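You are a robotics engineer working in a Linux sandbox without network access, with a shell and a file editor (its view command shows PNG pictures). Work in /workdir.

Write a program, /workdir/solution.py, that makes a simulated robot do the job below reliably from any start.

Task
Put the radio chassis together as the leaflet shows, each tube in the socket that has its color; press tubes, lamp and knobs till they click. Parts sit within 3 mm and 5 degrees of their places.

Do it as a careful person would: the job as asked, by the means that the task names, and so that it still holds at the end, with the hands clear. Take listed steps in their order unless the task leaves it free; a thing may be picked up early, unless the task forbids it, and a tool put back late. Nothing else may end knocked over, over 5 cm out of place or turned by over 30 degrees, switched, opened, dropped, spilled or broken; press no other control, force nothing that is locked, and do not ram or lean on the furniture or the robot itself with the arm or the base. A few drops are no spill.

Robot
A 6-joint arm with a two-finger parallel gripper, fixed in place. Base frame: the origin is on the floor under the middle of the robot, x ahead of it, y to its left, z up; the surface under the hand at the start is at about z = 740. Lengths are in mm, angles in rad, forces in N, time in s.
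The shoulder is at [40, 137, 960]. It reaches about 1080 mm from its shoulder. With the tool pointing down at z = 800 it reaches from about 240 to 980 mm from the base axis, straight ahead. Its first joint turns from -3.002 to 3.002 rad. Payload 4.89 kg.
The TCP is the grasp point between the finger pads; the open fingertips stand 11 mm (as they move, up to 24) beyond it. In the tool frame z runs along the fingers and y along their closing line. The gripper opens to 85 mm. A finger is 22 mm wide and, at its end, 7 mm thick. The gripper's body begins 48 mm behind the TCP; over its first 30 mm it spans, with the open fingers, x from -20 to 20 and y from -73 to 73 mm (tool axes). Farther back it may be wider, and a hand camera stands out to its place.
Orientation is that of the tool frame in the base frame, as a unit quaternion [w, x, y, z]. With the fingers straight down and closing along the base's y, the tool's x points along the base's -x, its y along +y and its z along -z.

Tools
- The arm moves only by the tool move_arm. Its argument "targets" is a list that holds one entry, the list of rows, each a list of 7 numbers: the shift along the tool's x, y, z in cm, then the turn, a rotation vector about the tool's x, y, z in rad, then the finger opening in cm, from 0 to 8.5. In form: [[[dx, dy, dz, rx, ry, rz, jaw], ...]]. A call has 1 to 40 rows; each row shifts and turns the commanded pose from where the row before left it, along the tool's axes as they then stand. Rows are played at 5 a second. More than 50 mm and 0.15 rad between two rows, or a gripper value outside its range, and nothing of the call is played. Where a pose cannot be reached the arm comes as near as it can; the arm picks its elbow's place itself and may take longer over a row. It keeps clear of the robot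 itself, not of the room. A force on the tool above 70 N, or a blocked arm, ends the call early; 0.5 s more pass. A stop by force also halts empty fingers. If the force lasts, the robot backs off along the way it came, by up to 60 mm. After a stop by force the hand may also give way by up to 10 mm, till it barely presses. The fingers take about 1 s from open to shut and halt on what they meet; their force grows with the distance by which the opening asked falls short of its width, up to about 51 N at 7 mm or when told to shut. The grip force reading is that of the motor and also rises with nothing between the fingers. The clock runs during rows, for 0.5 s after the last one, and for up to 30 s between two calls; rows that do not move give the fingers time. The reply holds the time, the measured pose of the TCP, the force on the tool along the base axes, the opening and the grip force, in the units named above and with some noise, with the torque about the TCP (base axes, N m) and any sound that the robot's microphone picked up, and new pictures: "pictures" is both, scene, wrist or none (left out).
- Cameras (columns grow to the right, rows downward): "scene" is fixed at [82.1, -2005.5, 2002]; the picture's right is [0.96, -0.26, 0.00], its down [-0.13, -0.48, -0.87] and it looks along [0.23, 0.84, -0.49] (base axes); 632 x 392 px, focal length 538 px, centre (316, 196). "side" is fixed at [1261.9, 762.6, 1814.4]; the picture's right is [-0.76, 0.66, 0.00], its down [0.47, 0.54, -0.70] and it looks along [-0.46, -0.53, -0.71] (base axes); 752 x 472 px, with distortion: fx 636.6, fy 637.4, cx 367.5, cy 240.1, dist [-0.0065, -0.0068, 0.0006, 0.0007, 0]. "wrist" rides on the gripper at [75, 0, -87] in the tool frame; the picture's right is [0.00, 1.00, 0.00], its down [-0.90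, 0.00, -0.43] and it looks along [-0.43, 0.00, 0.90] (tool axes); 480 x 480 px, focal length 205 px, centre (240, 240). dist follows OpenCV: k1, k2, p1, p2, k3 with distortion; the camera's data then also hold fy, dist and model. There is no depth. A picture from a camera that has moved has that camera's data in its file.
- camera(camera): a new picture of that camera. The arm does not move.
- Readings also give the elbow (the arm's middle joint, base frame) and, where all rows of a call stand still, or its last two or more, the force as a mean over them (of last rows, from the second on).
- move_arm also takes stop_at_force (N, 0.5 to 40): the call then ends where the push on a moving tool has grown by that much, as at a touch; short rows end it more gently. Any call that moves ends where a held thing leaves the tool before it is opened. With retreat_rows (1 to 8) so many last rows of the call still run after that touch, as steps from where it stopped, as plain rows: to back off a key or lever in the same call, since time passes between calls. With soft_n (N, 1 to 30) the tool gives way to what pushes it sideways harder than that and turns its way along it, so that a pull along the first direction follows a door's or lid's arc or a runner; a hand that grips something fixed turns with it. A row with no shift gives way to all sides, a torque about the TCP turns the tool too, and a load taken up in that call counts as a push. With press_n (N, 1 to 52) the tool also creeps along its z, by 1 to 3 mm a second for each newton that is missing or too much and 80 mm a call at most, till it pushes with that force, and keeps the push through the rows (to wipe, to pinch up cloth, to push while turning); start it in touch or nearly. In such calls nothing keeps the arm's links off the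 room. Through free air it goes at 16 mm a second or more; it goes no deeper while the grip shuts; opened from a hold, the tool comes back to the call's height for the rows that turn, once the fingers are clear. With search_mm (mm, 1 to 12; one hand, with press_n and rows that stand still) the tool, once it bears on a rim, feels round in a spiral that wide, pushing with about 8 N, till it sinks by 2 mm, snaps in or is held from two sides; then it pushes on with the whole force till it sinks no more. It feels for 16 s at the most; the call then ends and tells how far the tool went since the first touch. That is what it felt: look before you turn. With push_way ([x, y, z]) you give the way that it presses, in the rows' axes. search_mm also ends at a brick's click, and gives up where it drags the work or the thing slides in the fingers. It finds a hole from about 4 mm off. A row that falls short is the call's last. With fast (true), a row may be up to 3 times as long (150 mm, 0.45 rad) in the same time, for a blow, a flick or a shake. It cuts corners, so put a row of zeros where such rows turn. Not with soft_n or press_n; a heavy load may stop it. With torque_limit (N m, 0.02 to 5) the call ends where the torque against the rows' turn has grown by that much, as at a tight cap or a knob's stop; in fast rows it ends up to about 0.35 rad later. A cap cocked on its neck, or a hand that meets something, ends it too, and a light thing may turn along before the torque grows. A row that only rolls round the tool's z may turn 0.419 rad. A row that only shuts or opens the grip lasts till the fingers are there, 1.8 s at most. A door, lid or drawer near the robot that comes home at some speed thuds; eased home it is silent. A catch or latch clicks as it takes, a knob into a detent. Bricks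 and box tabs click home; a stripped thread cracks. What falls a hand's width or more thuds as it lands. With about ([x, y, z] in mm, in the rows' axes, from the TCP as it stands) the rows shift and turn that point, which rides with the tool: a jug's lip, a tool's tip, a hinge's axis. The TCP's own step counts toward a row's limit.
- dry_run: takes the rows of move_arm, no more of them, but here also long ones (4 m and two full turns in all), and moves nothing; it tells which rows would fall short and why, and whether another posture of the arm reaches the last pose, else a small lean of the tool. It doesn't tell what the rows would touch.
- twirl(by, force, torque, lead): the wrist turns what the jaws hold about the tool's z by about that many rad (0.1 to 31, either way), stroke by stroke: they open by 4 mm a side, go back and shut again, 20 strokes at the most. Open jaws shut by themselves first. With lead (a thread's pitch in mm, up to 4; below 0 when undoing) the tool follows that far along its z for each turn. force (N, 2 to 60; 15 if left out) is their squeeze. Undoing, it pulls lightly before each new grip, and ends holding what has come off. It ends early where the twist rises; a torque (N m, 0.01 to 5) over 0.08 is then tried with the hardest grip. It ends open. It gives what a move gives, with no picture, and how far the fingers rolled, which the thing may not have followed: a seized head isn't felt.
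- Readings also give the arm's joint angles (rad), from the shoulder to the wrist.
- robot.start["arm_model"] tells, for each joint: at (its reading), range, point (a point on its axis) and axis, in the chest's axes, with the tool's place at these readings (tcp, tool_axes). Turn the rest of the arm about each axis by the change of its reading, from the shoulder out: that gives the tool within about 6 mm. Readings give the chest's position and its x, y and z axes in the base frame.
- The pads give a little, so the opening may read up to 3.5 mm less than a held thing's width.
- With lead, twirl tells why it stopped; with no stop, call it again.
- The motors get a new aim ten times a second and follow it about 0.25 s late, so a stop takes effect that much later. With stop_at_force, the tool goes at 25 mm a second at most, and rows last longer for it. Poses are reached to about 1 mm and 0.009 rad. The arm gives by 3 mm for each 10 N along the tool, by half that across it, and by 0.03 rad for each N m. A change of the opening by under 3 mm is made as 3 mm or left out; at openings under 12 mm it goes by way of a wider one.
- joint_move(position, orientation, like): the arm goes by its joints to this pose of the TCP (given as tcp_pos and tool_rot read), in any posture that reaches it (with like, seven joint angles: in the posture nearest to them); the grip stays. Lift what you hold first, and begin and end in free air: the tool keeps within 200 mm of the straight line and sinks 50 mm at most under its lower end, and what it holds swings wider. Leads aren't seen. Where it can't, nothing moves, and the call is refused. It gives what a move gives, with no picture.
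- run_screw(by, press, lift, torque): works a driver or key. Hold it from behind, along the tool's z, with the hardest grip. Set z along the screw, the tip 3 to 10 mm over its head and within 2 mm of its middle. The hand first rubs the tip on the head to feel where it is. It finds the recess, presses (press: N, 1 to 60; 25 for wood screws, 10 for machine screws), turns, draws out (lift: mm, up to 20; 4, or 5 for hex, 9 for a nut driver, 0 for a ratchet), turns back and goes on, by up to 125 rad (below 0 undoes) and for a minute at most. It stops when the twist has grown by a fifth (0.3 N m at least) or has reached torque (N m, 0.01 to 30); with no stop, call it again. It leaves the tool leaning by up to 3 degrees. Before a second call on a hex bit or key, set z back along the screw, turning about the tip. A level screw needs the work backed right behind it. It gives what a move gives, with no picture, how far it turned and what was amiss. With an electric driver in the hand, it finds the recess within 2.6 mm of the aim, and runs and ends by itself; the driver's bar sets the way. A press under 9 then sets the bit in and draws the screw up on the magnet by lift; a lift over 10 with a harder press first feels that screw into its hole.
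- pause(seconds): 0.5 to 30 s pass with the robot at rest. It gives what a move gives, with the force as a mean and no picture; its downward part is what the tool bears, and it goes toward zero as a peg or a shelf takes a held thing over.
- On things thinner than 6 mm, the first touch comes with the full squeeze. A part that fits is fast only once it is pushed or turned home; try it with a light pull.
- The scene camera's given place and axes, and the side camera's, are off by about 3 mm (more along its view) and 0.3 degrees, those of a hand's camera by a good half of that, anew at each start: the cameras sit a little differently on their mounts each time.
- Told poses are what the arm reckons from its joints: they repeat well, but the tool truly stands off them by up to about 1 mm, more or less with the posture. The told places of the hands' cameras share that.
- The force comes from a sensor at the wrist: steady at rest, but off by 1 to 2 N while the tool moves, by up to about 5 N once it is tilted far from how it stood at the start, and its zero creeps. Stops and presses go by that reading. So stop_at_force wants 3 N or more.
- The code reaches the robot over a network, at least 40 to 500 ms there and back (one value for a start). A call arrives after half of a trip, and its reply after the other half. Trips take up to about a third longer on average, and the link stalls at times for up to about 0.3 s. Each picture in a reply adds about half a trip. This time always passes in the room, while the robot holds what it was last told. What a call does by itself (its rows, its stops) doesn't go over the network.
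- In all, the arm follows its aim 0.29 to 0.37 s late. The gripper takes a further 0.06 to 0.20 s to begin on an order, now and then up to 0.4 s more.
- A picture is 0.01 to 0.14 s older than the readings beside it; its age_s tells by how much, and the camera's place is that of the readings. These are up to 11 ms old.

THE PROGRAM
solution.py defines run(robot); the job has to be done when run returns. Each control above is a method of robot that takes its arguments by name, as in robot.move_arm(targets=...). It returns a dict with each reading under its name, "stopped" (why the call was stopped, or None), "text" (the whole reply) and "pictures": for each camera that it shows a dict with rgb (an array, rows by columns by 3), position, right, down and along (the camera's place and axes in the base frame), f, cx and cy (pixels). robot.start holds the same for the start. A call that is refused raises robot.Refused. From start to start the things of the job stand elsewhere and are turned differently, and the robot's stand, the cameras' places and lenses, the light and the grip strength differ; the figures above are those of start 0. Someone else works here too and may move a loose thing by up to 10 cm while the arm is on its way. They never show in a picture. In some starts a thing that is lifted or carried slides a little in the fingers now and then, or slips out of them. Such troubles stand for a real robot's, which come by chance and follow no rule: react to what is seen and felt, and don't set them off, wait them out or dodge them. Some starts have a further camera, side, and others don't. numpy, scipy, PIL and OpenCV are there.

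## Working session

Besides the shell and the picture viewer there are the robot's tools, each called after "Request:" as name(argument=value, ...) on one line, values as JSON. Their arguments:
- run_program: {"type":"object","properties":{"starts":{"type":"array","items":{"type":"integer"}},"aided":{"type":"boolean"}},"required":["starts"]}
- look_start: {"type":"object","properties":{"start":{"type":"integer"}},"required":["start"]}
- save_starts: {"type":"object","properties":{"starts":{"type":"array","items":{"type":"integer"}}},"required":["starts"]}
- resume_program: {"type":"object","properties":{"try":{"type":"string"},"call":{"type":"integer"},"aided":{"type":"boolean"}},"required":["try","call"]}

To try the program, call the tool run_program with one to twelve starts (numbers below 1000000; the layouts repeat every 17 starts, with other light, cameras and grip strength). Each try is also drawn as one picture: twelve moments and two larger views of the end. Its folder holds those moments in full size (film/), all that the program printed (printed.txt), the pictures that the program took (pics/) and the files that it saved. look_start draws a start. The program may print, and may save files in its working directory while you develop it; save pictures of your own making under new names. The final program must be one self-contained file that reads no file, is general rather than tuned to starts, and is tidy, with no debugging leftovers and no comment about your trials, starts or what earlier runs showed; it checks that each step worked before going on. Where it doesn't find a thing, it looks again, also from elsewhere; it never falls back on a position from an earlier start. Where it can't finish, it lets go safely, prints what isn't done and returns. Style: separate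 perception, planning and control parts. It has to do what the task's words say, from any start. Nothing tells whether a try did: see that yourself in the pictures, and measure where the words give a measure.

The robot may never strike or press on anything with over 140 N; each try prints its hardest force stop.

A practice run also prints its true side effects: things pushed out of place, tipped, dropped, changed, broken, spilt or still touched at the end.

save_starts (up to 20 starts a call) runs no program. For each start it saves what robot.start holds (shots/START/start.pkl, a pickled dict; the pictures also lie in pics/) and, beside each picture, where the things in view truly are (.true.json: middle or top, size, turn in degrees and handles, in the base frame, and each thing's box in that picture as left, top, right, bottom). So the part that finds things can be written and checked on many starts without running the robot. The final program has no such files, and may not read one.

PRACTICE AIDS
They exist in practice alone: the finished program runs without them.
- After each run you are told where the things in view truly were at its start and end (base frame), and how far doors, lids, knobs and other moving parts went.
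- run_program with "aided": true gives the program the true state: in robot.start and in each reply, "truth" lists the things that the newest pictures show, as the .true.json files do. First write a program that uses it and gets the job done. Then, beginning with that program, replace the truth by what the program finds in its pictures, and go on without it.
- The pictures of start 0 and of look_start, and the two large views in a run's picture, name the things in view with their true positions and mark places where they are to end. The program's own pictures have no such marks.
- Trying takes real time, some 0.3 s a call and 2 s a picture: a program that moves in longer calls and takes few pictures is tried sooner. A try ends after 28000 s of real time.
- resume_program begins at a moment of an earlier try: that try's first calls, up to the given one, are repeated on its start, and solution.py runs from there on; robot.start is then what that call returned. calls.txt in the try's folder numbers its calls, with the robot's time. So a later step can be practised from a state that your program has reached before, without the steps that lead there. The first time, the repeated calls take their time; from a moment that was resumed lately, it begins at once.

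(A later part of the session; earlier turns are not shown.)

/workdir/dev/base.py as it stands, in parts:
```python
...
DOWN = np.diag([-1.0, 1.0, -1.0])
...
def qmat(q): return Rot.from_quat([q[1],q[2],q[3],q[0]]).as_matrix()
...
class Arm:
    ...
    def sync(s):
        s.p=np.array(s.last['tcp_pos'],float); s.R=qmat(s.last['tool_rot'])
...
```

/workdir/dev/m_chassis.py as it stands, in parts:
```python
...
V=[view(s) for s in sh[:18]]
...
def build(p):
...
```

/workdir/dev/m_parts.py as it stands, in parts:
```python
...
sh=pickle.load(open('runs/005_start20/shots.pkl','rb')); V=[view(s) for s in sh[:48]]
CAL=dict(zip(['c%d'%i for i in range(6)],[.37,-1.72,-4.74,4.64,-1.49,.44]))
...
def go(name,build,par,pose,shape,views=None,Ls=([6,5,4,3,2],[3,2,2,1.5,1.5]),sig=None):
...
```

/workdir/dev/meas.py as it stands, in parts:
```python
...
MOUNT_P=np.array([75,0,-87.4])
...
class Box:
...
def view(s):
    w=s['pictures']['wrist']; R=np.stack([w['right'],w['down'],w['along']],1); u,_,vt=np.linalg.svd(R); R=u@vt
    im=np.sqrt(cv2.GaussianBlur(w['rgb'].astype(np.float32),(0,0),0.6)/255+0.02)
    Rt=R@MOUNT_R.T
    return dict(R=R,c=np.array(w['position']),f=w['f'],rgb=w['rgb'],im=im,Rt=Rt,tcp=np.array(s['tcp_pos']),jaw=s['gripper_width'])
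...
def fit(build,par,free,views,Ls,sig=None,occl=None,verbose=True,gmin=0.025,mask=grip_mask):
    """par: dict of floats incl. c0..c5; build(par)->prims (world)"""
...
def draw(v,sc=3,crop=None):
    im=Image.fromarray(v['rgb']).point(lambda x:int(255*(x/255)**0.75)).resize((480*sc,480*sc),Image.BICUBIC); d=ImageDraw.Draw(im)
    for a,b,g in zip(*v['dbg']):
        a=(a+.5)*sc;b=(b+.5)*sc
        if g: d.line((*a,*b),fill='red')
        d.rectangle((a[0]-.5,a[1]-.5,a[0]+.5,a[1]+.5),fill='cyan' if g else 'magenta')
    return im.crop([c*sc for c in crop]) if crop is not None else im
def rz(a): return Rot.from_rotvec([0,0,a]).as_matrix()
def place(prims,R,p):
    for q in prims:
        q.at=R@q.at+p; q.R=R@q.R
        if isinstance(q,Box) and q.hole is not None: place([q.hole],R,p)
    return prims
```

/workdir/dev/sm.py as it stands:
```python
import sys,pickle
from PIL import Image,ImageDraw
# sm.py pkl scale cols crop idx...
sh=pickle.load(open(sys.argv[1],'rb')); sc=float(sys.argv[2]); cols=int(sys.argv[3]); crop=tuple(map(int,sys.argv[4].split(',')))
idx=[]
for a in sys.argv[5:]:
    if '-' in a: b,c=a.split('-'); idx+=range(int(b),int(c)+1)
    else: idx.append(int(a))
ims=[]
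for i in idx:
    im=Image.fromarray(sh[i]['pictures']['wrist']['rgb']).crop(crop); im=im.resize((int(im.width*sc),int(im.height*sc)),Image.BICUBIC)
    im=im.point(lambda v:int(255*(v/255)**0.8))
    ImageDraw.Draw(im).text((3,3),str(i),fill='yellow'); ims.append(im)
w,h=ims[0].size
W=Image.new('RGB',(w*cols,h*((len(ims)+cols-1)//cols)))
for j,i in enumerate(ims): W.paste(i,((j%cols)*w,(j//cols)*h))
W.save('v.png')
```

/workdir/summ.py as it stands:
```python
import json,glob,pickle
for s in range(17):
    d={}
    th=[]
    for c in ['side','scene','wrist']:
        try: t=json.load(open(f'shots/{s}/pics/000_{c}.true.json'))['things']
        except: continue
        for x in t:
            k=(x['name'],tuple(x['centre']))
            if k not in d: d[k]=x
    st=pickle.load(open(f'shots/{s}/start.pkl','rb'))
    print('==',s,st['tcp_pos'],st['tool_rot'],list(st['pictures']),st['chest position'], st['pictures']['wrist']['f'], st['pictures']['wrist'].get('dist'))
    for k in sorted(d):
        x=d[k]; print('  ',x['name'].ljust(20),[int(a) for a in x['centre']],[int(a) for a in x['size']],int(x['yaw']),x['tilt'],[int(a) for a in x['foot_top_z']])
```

View /workdir/v.png

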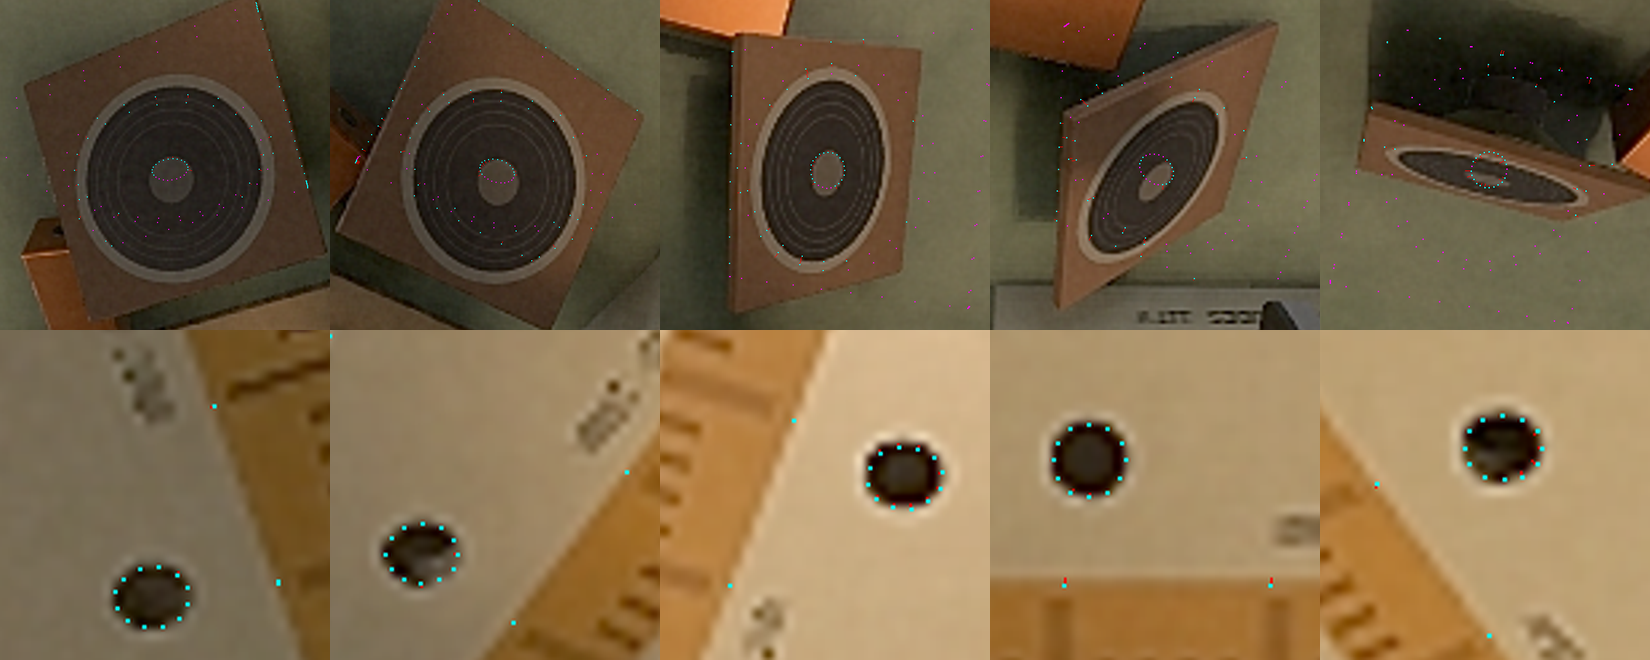

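View /workdir/v2.png

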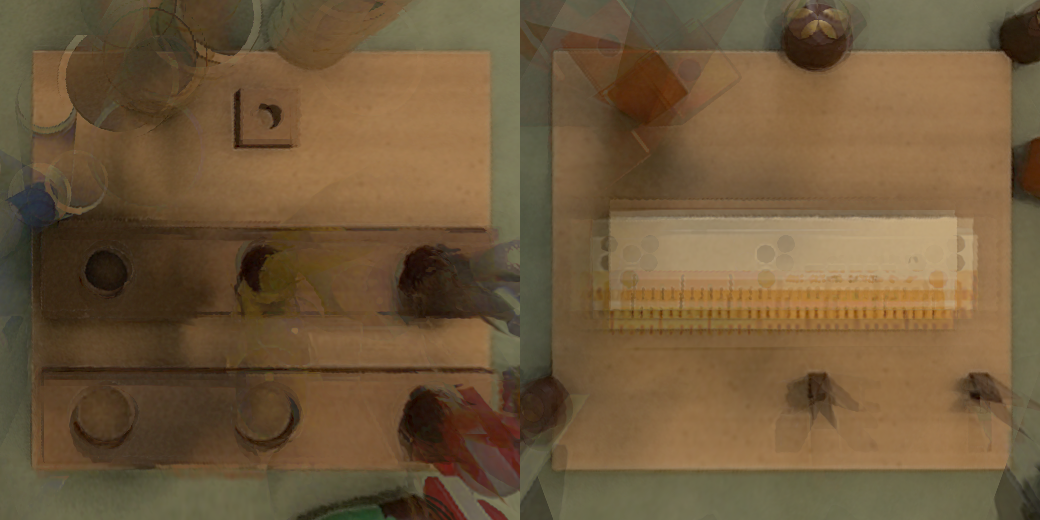

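```bash
cd /workdir; cat > dev/m3.py <<'E'
import sys; sys.path.insert(0,'dev')
from m_parts import *
P=['x','y','z','az','ti'];out=[]
out.append(go('speaker',speaker,dict(x=625,y=-258,z=767,az=90*D,ti=127*D,sp=0,t=2.5,w=41,h=42,ro=35,ri=31,rc=7,cz=4,b0=30,b1=13,x1=16,m=13,x2=28),P+['sp'],'t w h ro ri rc cz b0 b1 x1 m x2'.split(),Ls=([10,8,6,5,4,3,2],[4,3,3,2,2,1.5,1.5])))
Image.fromarray(out[0]).save('v2.png')
import m_chassis as mc
par=json.load(open('dev/chassis2.json')); par.update(u1=53+2,u2=64,u3=136,u4=145,uw=3)
def b(p):
    o=mc.build(p); q=place([Box((p['xa'],p['ya'],0),(p['xb'],p['yb'],40),n=20)],rz(p['yaw']/100),np.array([p['x'],p['y'],p['z']])); return q+o[1:]
par.update(xa=-89,xb=90,ya=-148,yb=152)
fit(b,par,'xa xb ya yb u1 u2 u3 u4 uw ui uo ux uh'.split(),V[:18],[2,2,1.5,1.5])
E
python3 dev/m3.py; python3 dev/sm.py runs/005_start20/shots.pkl 1.25 4 80,240,400,480 48-55
```

```text
-- speaker 13
L 1.5 n 1670 med 0.325 inl 0.659
x=625.58(0.03) y=-257.28(0.03) z=767.51(0.05) az=78.48(0.04) ti=110.74(0.05) sp=0.25(0.06) t=2.12(0.04) w=40.52(0.03) h=41.94(0.04) ro=31.07(0.05) ri=31.07(0.05) rc=7.43(0.08) cz=-2.46(0.06) b0=30.70(0.87) b1=14.57(0.51) x1=16.57(0.23) m=12.08(0.11) x2=29.15(0.15)
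L 2 n 17248 med 0.238 inl 0.744
L 2 n 17287 med 0.24 inl 0.744
L 1.5 n 17160 med 0.231 inl 0.766
L 1.5 n 17159 med 0.231 inl 0.766
xa=-88.83(0.03) xb=88.65(0.06) ya=-147.38(0.05) yb=150.95(0.05) u1=55.13(0.03) u2=64.30(0.04) u3=135.78(0.04) u4=144.96(0.05) uw=3.14(0.05) ui=3.39(0.03) uo=6.30(0.02) ux=-72.23(0.02) uh=31.42(0.04)
```

View /workdir/v.png

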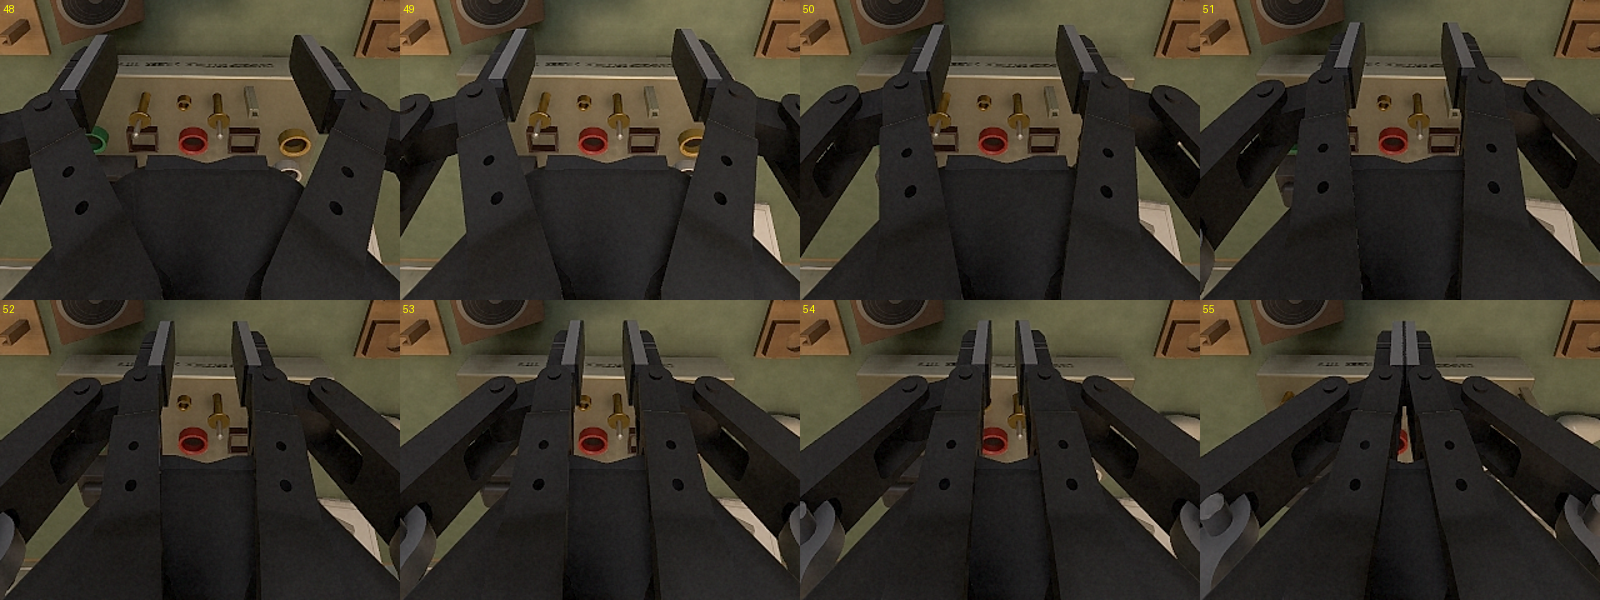

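View /workdir/v2.png

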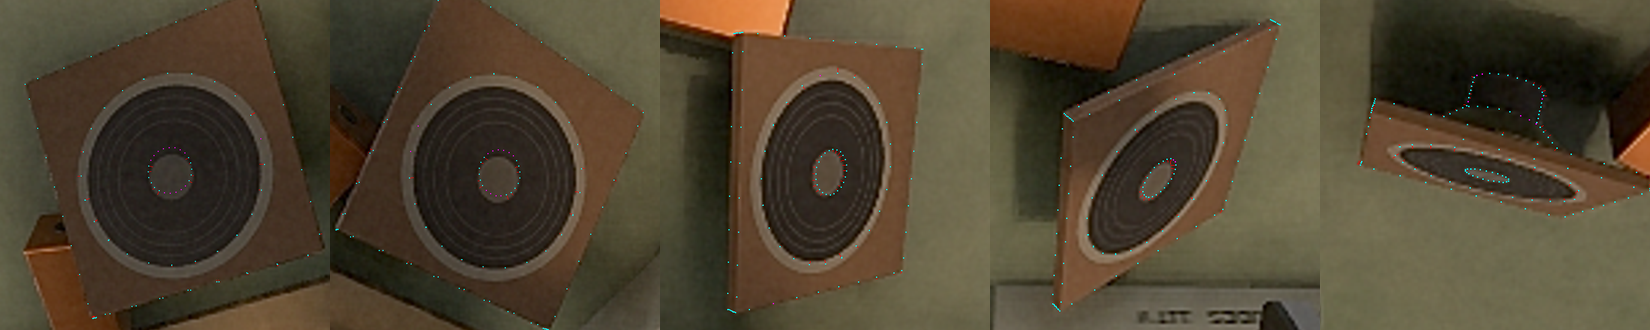

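```bash
cd /workdir; cat > dev/m4.py <<'E'
import sys; sys.path.insert(0,'dev')
from m_parts import *
W=[view(s) for s in sh[48:56]]
ims=[]
for v in W:
    w=v['jaw']; tip=11+np.sqrt(57.15**2-(w/2-4.9)**2)-43.04
    org=v['c']-v['Rt']@MOUNT_P
    def b(p):
        return place([Box((-11,p['y0'],p['z0']),(11,p['y1'],p['z1']),n=10),Box((-11,-p['y3'],p['z0']),(11,-p['y2'],p['z1']),n=10)],v['Rt'],org)
    par=dict(CAL,y0=w/2,y1=w/2+7.5,y2=w/2,y3=w/2+7.5,z0=tip-37.5,z1=tip)
    print(w,round(tip,1),end=' : ')
    par=fit(b,par,['y0','y1','y2','y3','z0','z1'],[v],[3,2],mask=lambda uv:uv[:,0]<0,verbose=False)
    print({k:round(float(par[k]),2) for k in ['y0','y1','y2','y3','z0','z1']})
    ims.append(np.array(draw(v,3,(110,250,370,360))))
Image.fromarray(np.hstack([ims[0],ims[3]])).save('v.png')
E
python3 dev/m4.py
```

```text
85.2 10.9 : {'y0': 42.58, 'y1': 49.21, 'y2': 42.69, 'y3': 49.35, 'z0': -26.81, 'z1': 10.35}
70.4 16.4 : {'y0': 35.13, 'y1': 41.67, 'y2': 35.23, 'y3': 41.88, 'z0': -21.5, 'z1': 15.79}
55.2 20.4 : {'y0': 27.66, 'y1': 34.18, 'y2': 27.78, 'y3': 34.37, 'z0': -17.61, 'z1': 19.64}
40.4 23.0 : {'y0': 20.13, 'y1': 26.72, 'y2': 20.27, 'y3': 26.87, 'z0': -15.36, 'z1': 22.12}
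30.4 24.2 : {'y0': 15.14, 'y1': 21.71, 'y2': 15.3, 'y3': 21.85, 'z0': -14.13, 'z1': 23.43}
20.4 24.9 : {'y0': 10.18, 'y1': 16.74, 'y2': 10.28, 'y3': 16.88, 'z0': -13.67, 'z1': 24.33}
12.4 25.1 : {'y0': 6.13, 'y1': 12.72, 'y2': 6.2, 'y3': 12.83, 'z0': -13.39, 'z1': 24.6}
0.0 24.9 : {'y0': -0.68, 'y1': 6.59, 'y2': 0.68, 'y3': 5.81, 'z0': -13.94, 'z1': 24.84}
```

View /workdir/v.png

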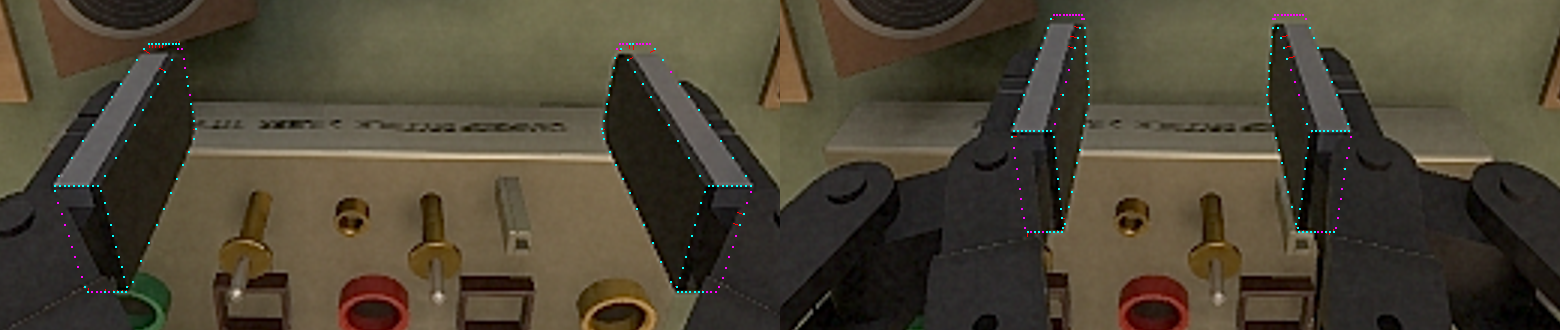

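```bash
cd /workdir; cat >> dev/base.py <<'E'
def show(tag,r,ref=None):
    p=np.array(r['tcp_pos']); extra=[l for l in r['text'].split('\n') if l.split(':')[0] not in('t','tcp_pos','tool_rot','contact_force','moment','gripper_width','gripper_force','joint angles','elbow','chest position','chest axes',"joints allow a turn about the tool's z of",'mean force')]
    print(tag,r['t'],np.round(p-(ref if ref is not None else 0),1),'F',r.get('mean force',r['contact_force']),'M',r['moment'],'w',r['gripper_width'],r['gripper_force'],extra)
def exact(a,p,R,jaw=None,n=2,pic=None):
    r=a.go(p,R,jaw,hold=1)
    for i in range(n):
        e=np.array(p)-r['tcp_pos']; Re=R@qmat(r['tool_rot']).T
        print('   err',np.round(e,2),np.round(Rot.from_matrix(Re).as_rotvec(),4))
        if i<n-1: r=a.go(a.p+e,Re@a.R,hold=1)
    if pic: r=a.go(pic=pic)
    return r
def chas(x,y,z=0): return np.array([804.14,-169.48,740])+rz(-0.0061)@np.array([x,y,z])
E
cat dev/base.py > solution.py; cat >> solution.py <<'E'
def run(robot):
    a=Arm(robot)
    exact(a,[614.8,135.1,900],DOWN,50,3)
    exact(a,[614.8,135.1,746+62],DOWN,n=3,pic='wrist')
    show('grip',a.go(jaw=0,pic='wrist'))
    show('lift',a.go(a.p+[0,0,30],step=10,pic='wrist'))
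    a.go(a.p+[0,0,100])
    t=chas(4,120,40+62)
    a.go(t+[0,0,80]); exact(a,t+[0,0,16],DOWN,n=3,pic='wrist')
    for i in range(14):
        r=a.go(a.p+[0,0,-2],hold=2); show('down',r,t)
        if r['mean force'][2]>42: break
    a.go(pic='wrist')
    show('up',a.go([a.p[0],a.p[1],t[2]],hold=2),t)
    for i in range(3): show('pull',a.go(a.p+[0,0,1.5],hold=2),t)
    show('open',a.go([a.p[0],a.p[1],t[2]],jaw=45,hold=2),t)
    a.go(a.p+[0,0,100],pic='wrist')
    # red tube with stop_at_force, press_n, deliberately off by 2 mm
    exact(a,[684.8,213.1,920],DOWN,50,1)
    exact(a,[684.8,213.1,746+62],DOWN,n=2)
    show('grip',a.go(jaw=0,pic='wrist'))
    a.go(a.p+[0,0,130])
    t=chas(4,0,40+62)
    a.go(t+[0,0,100]); exact(a,t+[2.,0,16],DOWN,n=2,pic='wrist')
    r=a.go(a.p+[0,0,-20],step=2,stop_at_force=5); show('touch',r,t)
    r=a.go(hold=2); show('rest',r,t)
    r=robot.move_arm(targets=[[[0,0,0,0,0,0,0]]*3],press_n=25,search_mm=4); show('search',r,t); a.last=r; a.sync()
    r=a.go(hold=2); show('rest',r,t)
    r=robot.move_arm(targets=[[[0,0,0,0,0,0,0]]*5],press_n=45); show('press',r,t); a.last=r; a.sync()
    r=a.go(hold=2); show('rest',r,t)
    r=a.go(a.p+[0,0,5],hold=2); show('up5',r,t)
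    r=a.go(jaw=45,hold=2); show('open',r,t)
    r=a.go(a.p+[0,0,100],pic='wrist'); show('up',r,t)
    pickle.dump(a.shots,open('shots.pkl','wb'))
E
```

```text
(no output)
```

Request:
run_program(starts=[20])

```text
start 20: the program ran to its end; ended at 91 s after 54 calls; force stops 0; side effects: none; picture: runs/006_start20/film.png
truly, at the start (base frame, mm): radio chassis middle [804.0, -167.0, 785.0], turned -90.0 degrees; tube shield middle [489.0, 160.0, 772.0], turned 31.0 degrees; coil can middle [524.0, -520.0, 776.0], turned -143.0 degrees; tube shield middle [517.0, 84.0, 775.0], turned -100.0 degrees; coil can middle [568.0, -302.0, 754.0], turned -13.0 degrees; filter capacitor middle [580.0, 28.0, 779.0], turned -62.0 degrees; radio speaker middle [625.0, -266.0, 757.0], turned 0.0 degrees; dial plate middle [610.0, -455.0, 760.0], turned -90.0 degrees; gold radio tube middle [615.0, 135.0, 785.0], turned -90.0 degrees; red radio tube middle [685.0, 213.0, 785.0], turned -90.0 degrees; green radio tube middle [744.0, 183.0, 753.0], turned 15.0 degrees; white radio tube middle [820.0, 77.0, 758.0], turned 177.0 degrees; black radio tube middle [615.0, 213.0, 791.0], turned -90.0 degrees; dial lamp middle [678.0, 270.0, 747.0], turned 91.0 degrees; small radio knob middle [680.0, -574.0, 754.0], turned 31.0 degrees; large tuning knob middle [498.0, -439.0, 753.0], turned -103.0 degrees
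truly, at the end (base frame, mm): radio chassis middle [804.0, -167.0, 785.0], turned -90.0 degrees; tube shield middle [489.0, 160.0, 772.0], turned 31.0 degrees; coil can middle [524.0, -520.0, 776.0], turned -143.0 degrees; tube shield middle [517.0, 84.0, 775.0], turned -100.0 degrees; coil can middle [568.0, -302.0, 754.0], turned -13.0 degrees; filter capacitor middle [580.0, 28.0, 779.0], turned -62.0 degrees; radio speaker middle [625.0, -266.0, 757.0], turned 0.0 degrees; dial plate middle [610.0, -455.0, 760.0], turned -90.0 degrees; gold radio tube middle [809.0, -49.0, 821.0], turned -90.0 degrees; red radio tube middle [808.0, -169.0, 821.0], turned -90.0 degrees; green radio tube middle [744.0, 183.0, 753.0], turned 15.0 degrees; white radio tube middle [820.0, 77.0, 758.0], turned 177.0 degrees; black radio tube middle [615.0, 213.0, 791.0], turned -90.0 degrees; small radio knob middle [680.0, -574.0, 754.0], turned 31.0 degrees; large tuning knob middle [498.0, -439.0, 753.0], turned -103.0 degrees; small radio knob middle [498.0, -332.0, 752.0], turned 5.0 degrees
2.9] F [-3.28, 2.22, 10.39] M [0.13, 0.13, 0.02] w 28.8 41.7 []
down 40.3 [ 0.  -1.   2.8] F [-2.14, 2.66, 12.57] M [0.15, 0.07, 0.03] w 28.8 42.2 []
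down 41.8 [-0.5  0.1  1.5] F [-5.22, 5.31, 16.31] M [0.0, 0.22, 0.03] w 28.8 42.0 ['heard: snap']
down 43.3 [-0.5  0.   1.5] F [-5.69, 5.08, 18.77] M [-0.05, 0.16, 0.04] w 28.8 42.0 []
down 44.8 [-0.5  0.   1.5] F [-6.67, 5.09, 22.67] M [0.15, 0.25, 0.01] w 28.8 42.0 []
down 46.2 [-0.5  0.   1.4] F [-7.65, 5.26, 26.6] M [0.01, 0.16, -0.01] w 28.8 42.6 []
up 49.0 [-0.5  0.   1.4] F [-2.27, 4.0, 5.66] M [-0.03, -0.04, 0.03] w 28.8 41.7 []
pull 50.5 [-0.5  0.   1.5] F [-1.62, 3.88, 3.23] M [-0.01, -0.03, 0.05] w 28.8 41.7 []
pull 52.0 [-0.5  0.   1.5] F [-0.61, 3.66, -0.74] M [-0.04, -0.07, 0.04] w 28.8 41.5 []
pull 53.4 [-0.5  0.   1.5] F [-0.08, 3.59, -2.72] M [-0.08, -0.08, 0.05] w 28.8 42.0 []
open 54.9 [ 0.1 -1.6 -0.6] F [0.2, 0.26, 0.16] M [-0.05, 0.02, 0.01] w 45.2 0.0 []
   err [-0.8  0.   0.1] [ 0.     0.    -0.002]
   err [-0.9  0.7  0.3] [ 0.     0.    -0.002]
   err [-0.1  0.1  0.2] [ 0.     0.    -0.002]
grip 63.9 [684.9 212.9 807.8] F [0.18, -0.06, -0.03] M [0.02, 0.0, 0.02] w 28.8 41.7 []
   err [-0.86  0.3   0.  ] [ 0.     0.    -0.002]
   err [-0.86  0.3   0.  ] [ 0.     0.    -0.002]
STOP stopped in row 6: the force on the tool changed by as much as was asked; the commanded pose now lies on the row's line, as far along as the tool got False
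touch 75.9 [ 1.9 -0.8  8.9] F [0.0, 0.2, 0.2] M [0.0, 0.06, 0.01] w 28.8 41.7 ["stopped in row 6: the force on the tool changed by as much as was asked; the commanded pose now lies on the row's line, as far along as the tool got"]
rest 77.4 [2.1 0.1 9.3] F [-0.48, -0.12, 0.67] M [-0.01, 0.07, 0.01] w 28.8 41.7 []
search 80.3 [0.2 0.1 2. ] F [-2.92, 0.6, 8.7] M [0.01, 0.13, 0.02] w 28.8 41.7 ['the tool went since the first touch: [-1.1, 0.2, -6.2]', 'heard: snap', 'stopped in row 3: it sank and bears again, or is held from two sides; the commanded pose is now the measured one']
rest 81.8 [0.2 0.1 2. ] F [-3.54, 1.79, 2.93] M [0.0, 0.15, 0.01] w 28.8 41.7 []
press 83.7 [0.2 0.2 1.7] F [-9.94, 4.09, 30.67] M [0.12, 0.23, 0.04] w 28.8 42.1 []
rest 85.2 [0.2 0.2 1.6] F [-12.08, 4.83, 42.61] M [0.14, 0.28, 0.01] w 28.8 41.8 []
up5 86.7 [0.2 0.2 1.6] F [-8.33, 3.26, 32.65] M [-0.01, 0.12, 0.03] w 28.8 41.7 []
open 89.4 [0.1 0.2 1.5] F [0.28, 0.0, 0.16] M [-0.02, -0.02, 0.03] w 45.2 0.1 []
up 90.9 [ 0.9 -0.3 84.7] F [0.2, 0.1, -0.5] M [0.0, 0.03, 0.0] w 45.2 0.1 []
```

```bash
cd /workdir; head -26 runs/006_start20/printed.txt; python3 dev/sm.py runs/006_start20/shots.pkl 1.6 4 120,130,360,390 0-7
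```

```text
   err [ 0.6 -0.5  0.4] [0. 0. 0.]
   err [-0.2  0.6 -0.7] [0. 0. 0.]
   err [-0.5  0.5  0.4] [0. 0. 0.]
   err [-0.1 -0.2  0.7] [0. 0. 0.]
   err [ 0.  -0.4 -0.8] [0. 0. 0.]
   err [0.4 0.6 0.6] [0. 0. 0.]
grip 12.9 [614.4 134.6 807.6] F [-0.17, 0.42, -0.11] M [-0.04, -0.03, 0.03] w 28.8 42.2 []
lift 14.6 [614.2 134.6 837.7] F [-0.1, 0.0, -0.9] M [0.0, -0.03, 0.01] w 28.8 41.7 []
   err [ 0.17 -0.91  0.3 ] [0. 0. 0.]
   err [-0.73 -0.71  0.3 ] [0. 0. 0.]
   err [ 0.27  1.49 -0.7 ] [0. 0. 0.]
down 26.9 [-0.3 -1.4 14.3] F [-0.06, 0.32, -0.53] M [-0.08, -0.04, 0.02] w 28.8 42.0 []
down 28.4 [-0.4 -1.2 12.6] F [-0.11, 0.25, -0.39] M [-0.06, -0.06, 0.04] w 28.8 41.8 []
down 29.9 [-0.3 -1.6 10.3] F [-0.1, 0.09, 0.03] M [-0.02, -0.04, 0.03] w 28.8 42.0 []
down 31.4 [-0.5 -1.1  8.5] F [-0.08, 0.26, 0.04] M [-0.03, -0.04, 0.02] w 28.8 42.4 []
down 32.8 [-0.5 -1.   6.1] F [-0.11, 0.82, 0.03] M [0.04, -0.04, 0.03] w 28.8 41.6 []
down 34.3 [ 0.2 -1.3  4.1] F [-1.55, 1.99, 0.04] M [0.14, 0.07, 0.02] w 28.8 41.8 []
down 35.8 [-0.1 -0.7  3.1] F [-1.04, 1.31, 2.48] M [0.08, 0.05, 0.01] w 28.8 41.9 []
down 37.3 [-0.4 -1.   3. ] F [-0.46, 2.17, 6.5] M [0.13, 0.0, 0.01] w 28.8 41.8 []
down 38.8 [ 0.2 -0.8  2.9] F [-3.28, 2.22, 10.39] M [0.13, 0.13, 0.02] w 28.8 41.7 []
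down 40.3 [ 0.  -1.   2.8] F [-2.14, 2.66, 12.57] M [0.15, 0.07, 0.03] w 28.8 42.2 []
down 41.8 [-0.5  0.1  1.5] F [-5.22, 5.31, 16.31] M [0.0, 0.22, 0.03] w 28.8 42.0 ['heard: snap']
down 43.3 [-0.5  0.   1.5] F [-5.69, 5.08, 18.77] M [-0.05, 0.16, 0.04] w 28.8 42.0 []
down 44.8 [-0.5  0.   1.5] F [-6.67, 5.09, 22.67] M [0.15, 0.25, 0.01] w 28.8 42.0 []
down 46.2 [-0.5  0.   1.4] F [-7.65, 5.26, 26.6] M [0.01, 0.16, -0.01] w 28.8 42.6 []
up 49.0 [-0.5  0.   1.4] F [-2.27, 4.0, 5.66] M [-0.03, -0.04, 0.03] w 28.8 41.7 []
```

View /workdir/v.png

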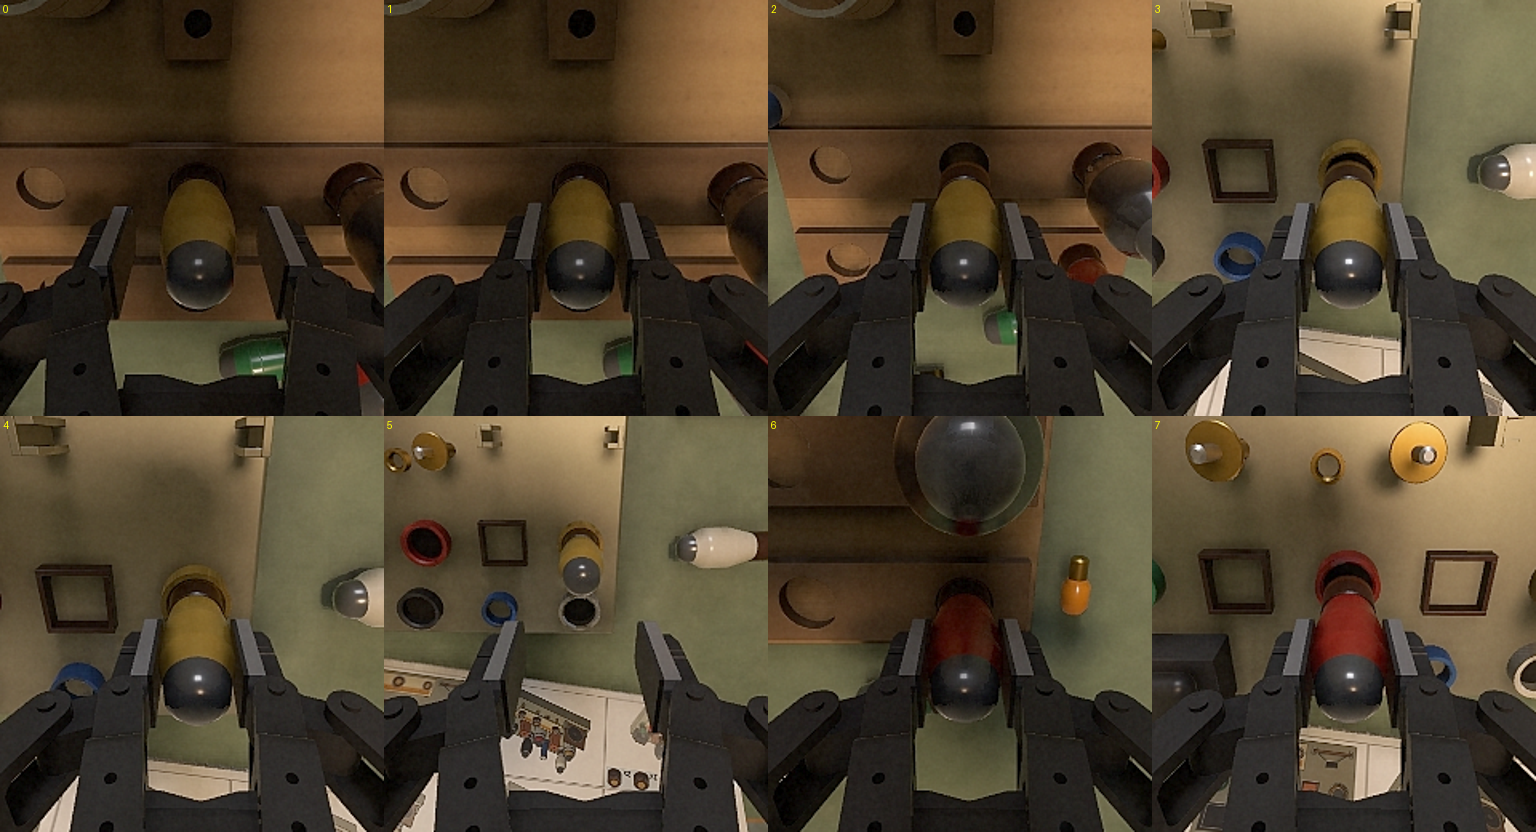

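```bash
cd /workdir; cat dev/base.py > solution.py; cat >> solution.py <<'E'
def run(robot):
    a=Arm(robot); np.set_printoptions(suppress=True,linewidth=150)
    t=np.array([780,-100,900.])
    r=a.go(t,DOWN,30)
    def e(r): return np.round(np.array(r['tcp_pos'])-a.p,1).tolist()
    print('arrive',e(r),[e(a.go(hold=k)) for k in (0,2,10)])
    for ax in (1,0,2):
        out=[]
        for s in [0.3]*8+[-0.3]*12:
            r=a.go(a.p+np.eye(3)[ax]*s); out.append((round(float(a.p[ax]-t[ax]),1),round(float(r['tcp_pos'][ax]-t[ax]),1)))
        print(ax,out); a.go(t)
    rng=np.random.default_rng(0)
    for k in range(3):
        out=[]
        for i in range(6):
            a.go(t+rng.normal(0,1,3)*[40,40,10]+[0,0,30]); 
            if k==0: r=a.go(t,hold=1)
            if k==1: a.go(t+[0,0,15]); r=a.go(t,step=3,hold=1)
            if k==2:
                a.go(t); d=[[2,2,2],[-3.5,-3.5,-3.5],[2.5,2.5,2.5],[-1.6,-1.6,-1.6],[.9,.9,.9],[-.3,-.3,-.3],[0,0,0]]
                r=robot.move_arm(targets=[[[x/10,y/10,z/10,0,0,0,3.] for x,y,z in d]])
            out.append(e(r))
        print(k,out)
    out=[]
    for s in [0.002]*6+[-0.002]*10:
        r=a.go(R=rz(s)@a.R); out.append((round(float(Rot.from_matrix(a.R@DOWN.T).as_rotvec()[2]),4),r['joint angles'][-1]))
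    print(out)
E
```

```text
(no output)
```

Request:
run_program(starts=[20,5])

```text
start 20: the program ran to its end; ended at 168 s after 131 calls; force stops 0; side effects: none; picture: runs/007_start20/film.png
truly, at the start (base frame, mm): radio chassis middle [804.0, -167.0, 785.0], turned -90.0 degrees; tube shield middle [489.0, 160.0, 772.0], turned 31.0 degrees; coil can middle [524.0, -520.0, 776.0], turned -143.0 degrees; tube shield middle [517.0, 84.0, 775.0], turned -100.0 degrees; coil can middle [568.0, -302.0, 754.0], turned -13.0 degrees; filter capacitor middle [580.0, 28.0, 779.0], turned -62.0 degrees; radio speaker middle [625.0, -266.0, 757.0], turned 0.0 degrees; dial plate middle [610.0, -455.0, 760.0], turned -90.0 degrees; gold radio tube middle [615.0, 135.0, 785.0], turned -90.0 degrees; red radio tube middle [685.0, 213.0, 785.0], turned -90.0 degrees; green radio tube middle [744.0, 183.0, 753.0], turned 15.0 degrees; white radio tube middle [820.0, 77.0, 758.0], turned 177.0 degrees; black radio tube middle [615.0, 213.0, 791.0], turned -90.0 degrees; dial lamp middle [678.0, 270.0, 747.0], turned 91.0 degrees; small radio knob middle [680.0, -574.0, 754.0], turned 31.0 degrees; large tuning knob middle [498.0, -439.0, 753.0], turned -103.0 degrees
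truly, at the end (base frame, mm): radio chassis middle [804.0, -167.0, 785.0], turned -90.0 degrees; tube shield middle [489.0, 160.0, 772.0], turned 31.0 degrees; coil can middle [524.0, -520.0, 776.0], turned -143.0 degrees; tube shield middle [517.0, 84.0, 775.0], turned -100.0 degrees; coil can middle [568.0, -302.0, 754.0], turned -13.0 degrees; filter capacitor middle [580.0, 28.0, 779.0], turned -62.0 degrees; radio speaker middle [625.0, -266.0, 757.0], turned 0.0 degrees; dial plate middle [610.0, -455.0, 760.0], turned -90.0 degrees; gold radio tube middle [615.0, 135.0, 785.0], turned -90.0 degrees; red radio tube middle [685.0, 213.0, 785.0], turned -90.0 degrees; green radio tube middle [744.0, 183.0, 753.0], turned 15.0 degrees; white radio tube middle [820.0, 77.0, 758.0], turned 177.0 degrees; black radio tube middle [615.0, 213.0, 791.0], turned -90.0 degrees; small radio knob middle [680.0, -574.0, 754.0], turned 31.0 degrees; large tuning knob middle [498.0, -439.0, 753.0], turned -103.0 degrees; small radio knob middle [498.0, -332.0, 752.0], turned 5.0 degrees
arrive [0.1, 0.0, 0.1] [[0.0, -0.1, 0.1], [0.0, -0.1, 0.1], [0.0, -0.1, 0.1]]
1 [(0.3, -0.1), (0.6, -0.1), (0.9, -0.1), (1.2, 1.5), (1.5, 1.4), (1.8, 1.4), (2.1, 2.3), (2.4, 2.2), (2.1, 2.2), (1.8, 1.3), (1.5, 1.4), (1.2, 1.4), (0.9, 1.4), (0.6, 0.2), (0.3, 0.2), (0.0, 0.2), (-0.3, 0.2), (-0.6, -0.9), (-0.9, -0.9), (-1.2, -1.2)]
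0 [(0.3, 0.3), (0.6, 0.3), (0.9, 0.9), (1.2, 0.9), (1.5, 0.9), (1.8, 2.4), (2.1, 2.4), (2.4, 2.4), (2.1, 2.4), (1.8, 2.4), (1.5, 2.4), (1.2, 1.5), (0.9, 0.9), (0.6, 0.9), (0.3, 0.1), (0.0, 0.1), (-0.3, 0.1), (-0.6, 0.1), (-0.9, -1.2), (-1.2, -1.2)]
2 [(0.3, 0.2), (0.6, 0.2), (0.9, 1.3), (1.2, 1.2), (1.5, 1.2), (1.8, 2.0), (2.1, 2.0), (2.4, 2.0), (2.1, 2.0), (1.8, 2.0), (1.5, 1.1), (1.2, 1.1), (0.9, 1.1), (0.6, 1.1), (0.3, 0.2), (0.0, 0.2), (-0.3, 0.2), (-0.6, -0.9), (-0.9, -0.9), (-1.2, -0.9)]
0 [[-0.2, 0.0, -0.2], [0.2, 0.0, -0.1], [0.1, -0.3, 0.2], [0.0, 0.0, 0.2], [-0.2, -0.5, 0.2], [0.0, 0.1, 0.1]]
1 [[-0.2, -0.1, 0.2], [-0.2, -0.4, 0.3], [0.2, -0.2, -0.1], [0.4, -0.1, -0.2], [0.4, -0.4, -0.2], [0.3, -0.4, -0.1]]
2 [[0.0, 0.0, 0.1], [0.3, -0.7, 0.1], [0.0, -0.1, 0.2], [0.0, 0.0, 0.2], [0.2, -0.2, 0.0], [0.2, -0.1, 0.0]]
[(0.002, -0.323), (0.004, -0.323), (0.006, -0.332), (0.008, -0.332), (0.01, -0.332), (0.012, -0.332), (0.01, -0.332), (0.008, -0.332), (0.006, -0.332), (0.004, -0.332), (0.002, -0.323), (0.0, -0.323), (-0.002, -0.323), (-0.004, -0.323), (-0.006, -0.323), (-0.008, -0.314)]

start 5: the program ran to its end; ended at 149 s after 131 calls; force stops 0; side effects: none; picture: runs/007_start5/film.png
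truly, at the start (base frame, mm): radio chassis middle [947.0, -60.0, 785.0], turned -94.0 degrees; tube shield middle [700.0, 270.0, 775.0], turned 12.0 degrees; coil can middle [752.0, -520.0, 754.0], turned 32.0 degrees; tube shield middle [680.0, 133.0, 775.0], turned -160.0 degrees; coil can middle [832.0, -445.0, 776.0], turned -90.0 degrees; filter capacitor middle [897.0, 259.0, 773.0], turned 145.0 degrees; radio speaker middle [836.0, -297.0, 788.0], turned -90.0 degrees; dial plate middle [760.0, -355.0, 760.0], turned -90.0 degrees; gold radio tube middle [765.0, 235.0, 785.0], turned -90.0 degrees; red radio tube middle [834.0, 313.0, 785.0], turned -90.0 degrees; green radio tube middle [895.0, 200.0, 753.0], turned -177.0 degrees; white radio tube middle [835.0, 235.0, 789.0], turned -90.0 degrees; black radio tube middle [892.0, 326.0, 762.0], turned 19.0 degrees; dial lamp middle [821.0, 367.0, 747.0], turned 93.0 degrees; small radio knob middle [701.0, -356.0, 755.0], turned 92.0 degrees; large tuning knob middle [661.0, -294.0, 755.0], turned -145.0 degrees
truly, at the end (base frame, mm): radio chassis middle [947.0, -60.0, 785.0], turned -94.0 degrees; tube shield middle [700.0, 270.0, 775.0], turned 12.0 degrees; coil can middle [752.0, -520.0, 754.0], turned 32.0 degrees; tube shield middle [680.0, 133.0, 775.0], turned -160.0 degrees; coil can middle [832.0, -445.0, 776.0], turned -90.0 degrees; filter capacitor middle [897.0, 259.0, 773.0], turned 145.0 degrees; radio speaker middle [836.0, -297.0, 788.0], turned -90.0 degrees; dial plate middle [760.0, -355.0, 760.0], turned -90.0 degrees; gold radio tube middle [765.0, 235.0, 785.0], turned -90.0 degrees; red radio tube middle [834.0, 313.0, 785.0], turned -90.0 degrees; green radio tube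 middle [895.0, 200.0, 753.0], turned -177.0 degrees; white radio tube middle [835.0, 235.0, 789.0], turned -90.0 degrees; black radio tube middle [892.0, 326.0, 762.0], turned 19.0 degrees; dial lamp middle [821.0, 367.0, 747.0], turned 93.0 degrees; small radio knob middle [701.0, -356.0, 755.0], turned 92.0 degrees; large tuning knob middle [661.0, -294.0, 755.0], turned -145.0 degrees
arrive [-0.2, -0.8, 0.2] [[-0.3, -0.4, 0.3], [-0.4, -0.4, 0.3], [-0.4, -0.4, 0.3]]
1 [(0.3, -0.4), (0.6, -0.4), (0.9, 1.2), (1.2, 1.1), (1.5, 1.1), (1.8, 1.1), (2.1, 2.2), (2.4, 2.1), (2.1, 2.1), (1.8, 2.1), (1.5, 2.1), (1.2, 0.8), (0.9, 0.9), (0.6, 0.9), (0.3, -0.1), (0.0, 0.1), (-0.3, 0.1), (-0.6, -0.6), (-0.9, -1.4), (-1.2, -1.2)]
0 [(0.3, -0.2), (0.6, -0.2), (0.9, 1.0), (1.2, 0.9), (1.5, 0.9), (1.8, 1.5), (2.1, 2.3), (2.4, 2.3), (2.1, 2.3), (1.8, 2.3), (1.5, 1.4), (1.2, 0.9), (0.9, 0.9), (0.6, 0.9), (0.3, 0.9), (0.0, -0.2), (-0.3, -0.2), (-0.6, -0.2), (-0.9, -1.5), (-1.2, -1.4)]
2 [(0.3, 0.6), (0.6, 1.4), (0.9, 1.0), (1.2, 1.9), (1.5, 1.9), (1.8, 1.9), (2.1, 1.9), (2.4, 3.0), (2.1, 3.0), (1.8, 2.0), (1.5, 2.0), (1.2, 2.0), (0.9, 1.1), (0.6, 1.4), (0.3, 0.6), (0.0, 0.6), (-0.3, 0.6), (-0.6, 0.6), (-0.9, -0.5), (-1.2, -0.5)]
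0 [[-0.5, 0.4, 0.7], [-0.3, -0.4, 0.7], [-0.7, 0.0, 0.5], [-0.6, 0.0, 0.2], [-0.2, -0.4, 0.0], [-0.2, 0.0, 0.1]]
1 [[-0.5, -0.5, 0.2], [0.0, 0.1, 0.3], [-0.8, 0.3, 0.7], [0.1, 0.1, 0.4], [-0.4, 0.1, 0.4], [-0.4, -0.2, 0.7]]
2 [[-0.6, 0.3, 0.2], [-0.4, 0.3, 0.0], [-0.1, -0.6, 0.1], [-0.3, -0.3, 0.4], [-0.4, -0.4, 0.4], [-0.2, 0.1, 0.4]]
[(0.002, -0.325), (0.004, -0.325), (0.006, -0.333), (0.008, -0.333), (0.01, -0.333), (0.012, -0.333), (0.01, -0.333), (0.008, -0.333), (0.006, -0.333), (0.004, -0.333), (0.002, -0.325), (0.0, -0.325), (-0.002, -0.325), (-0.004, -0.325), (-0.006, -0.316), (-0.008, -0.316)]
```

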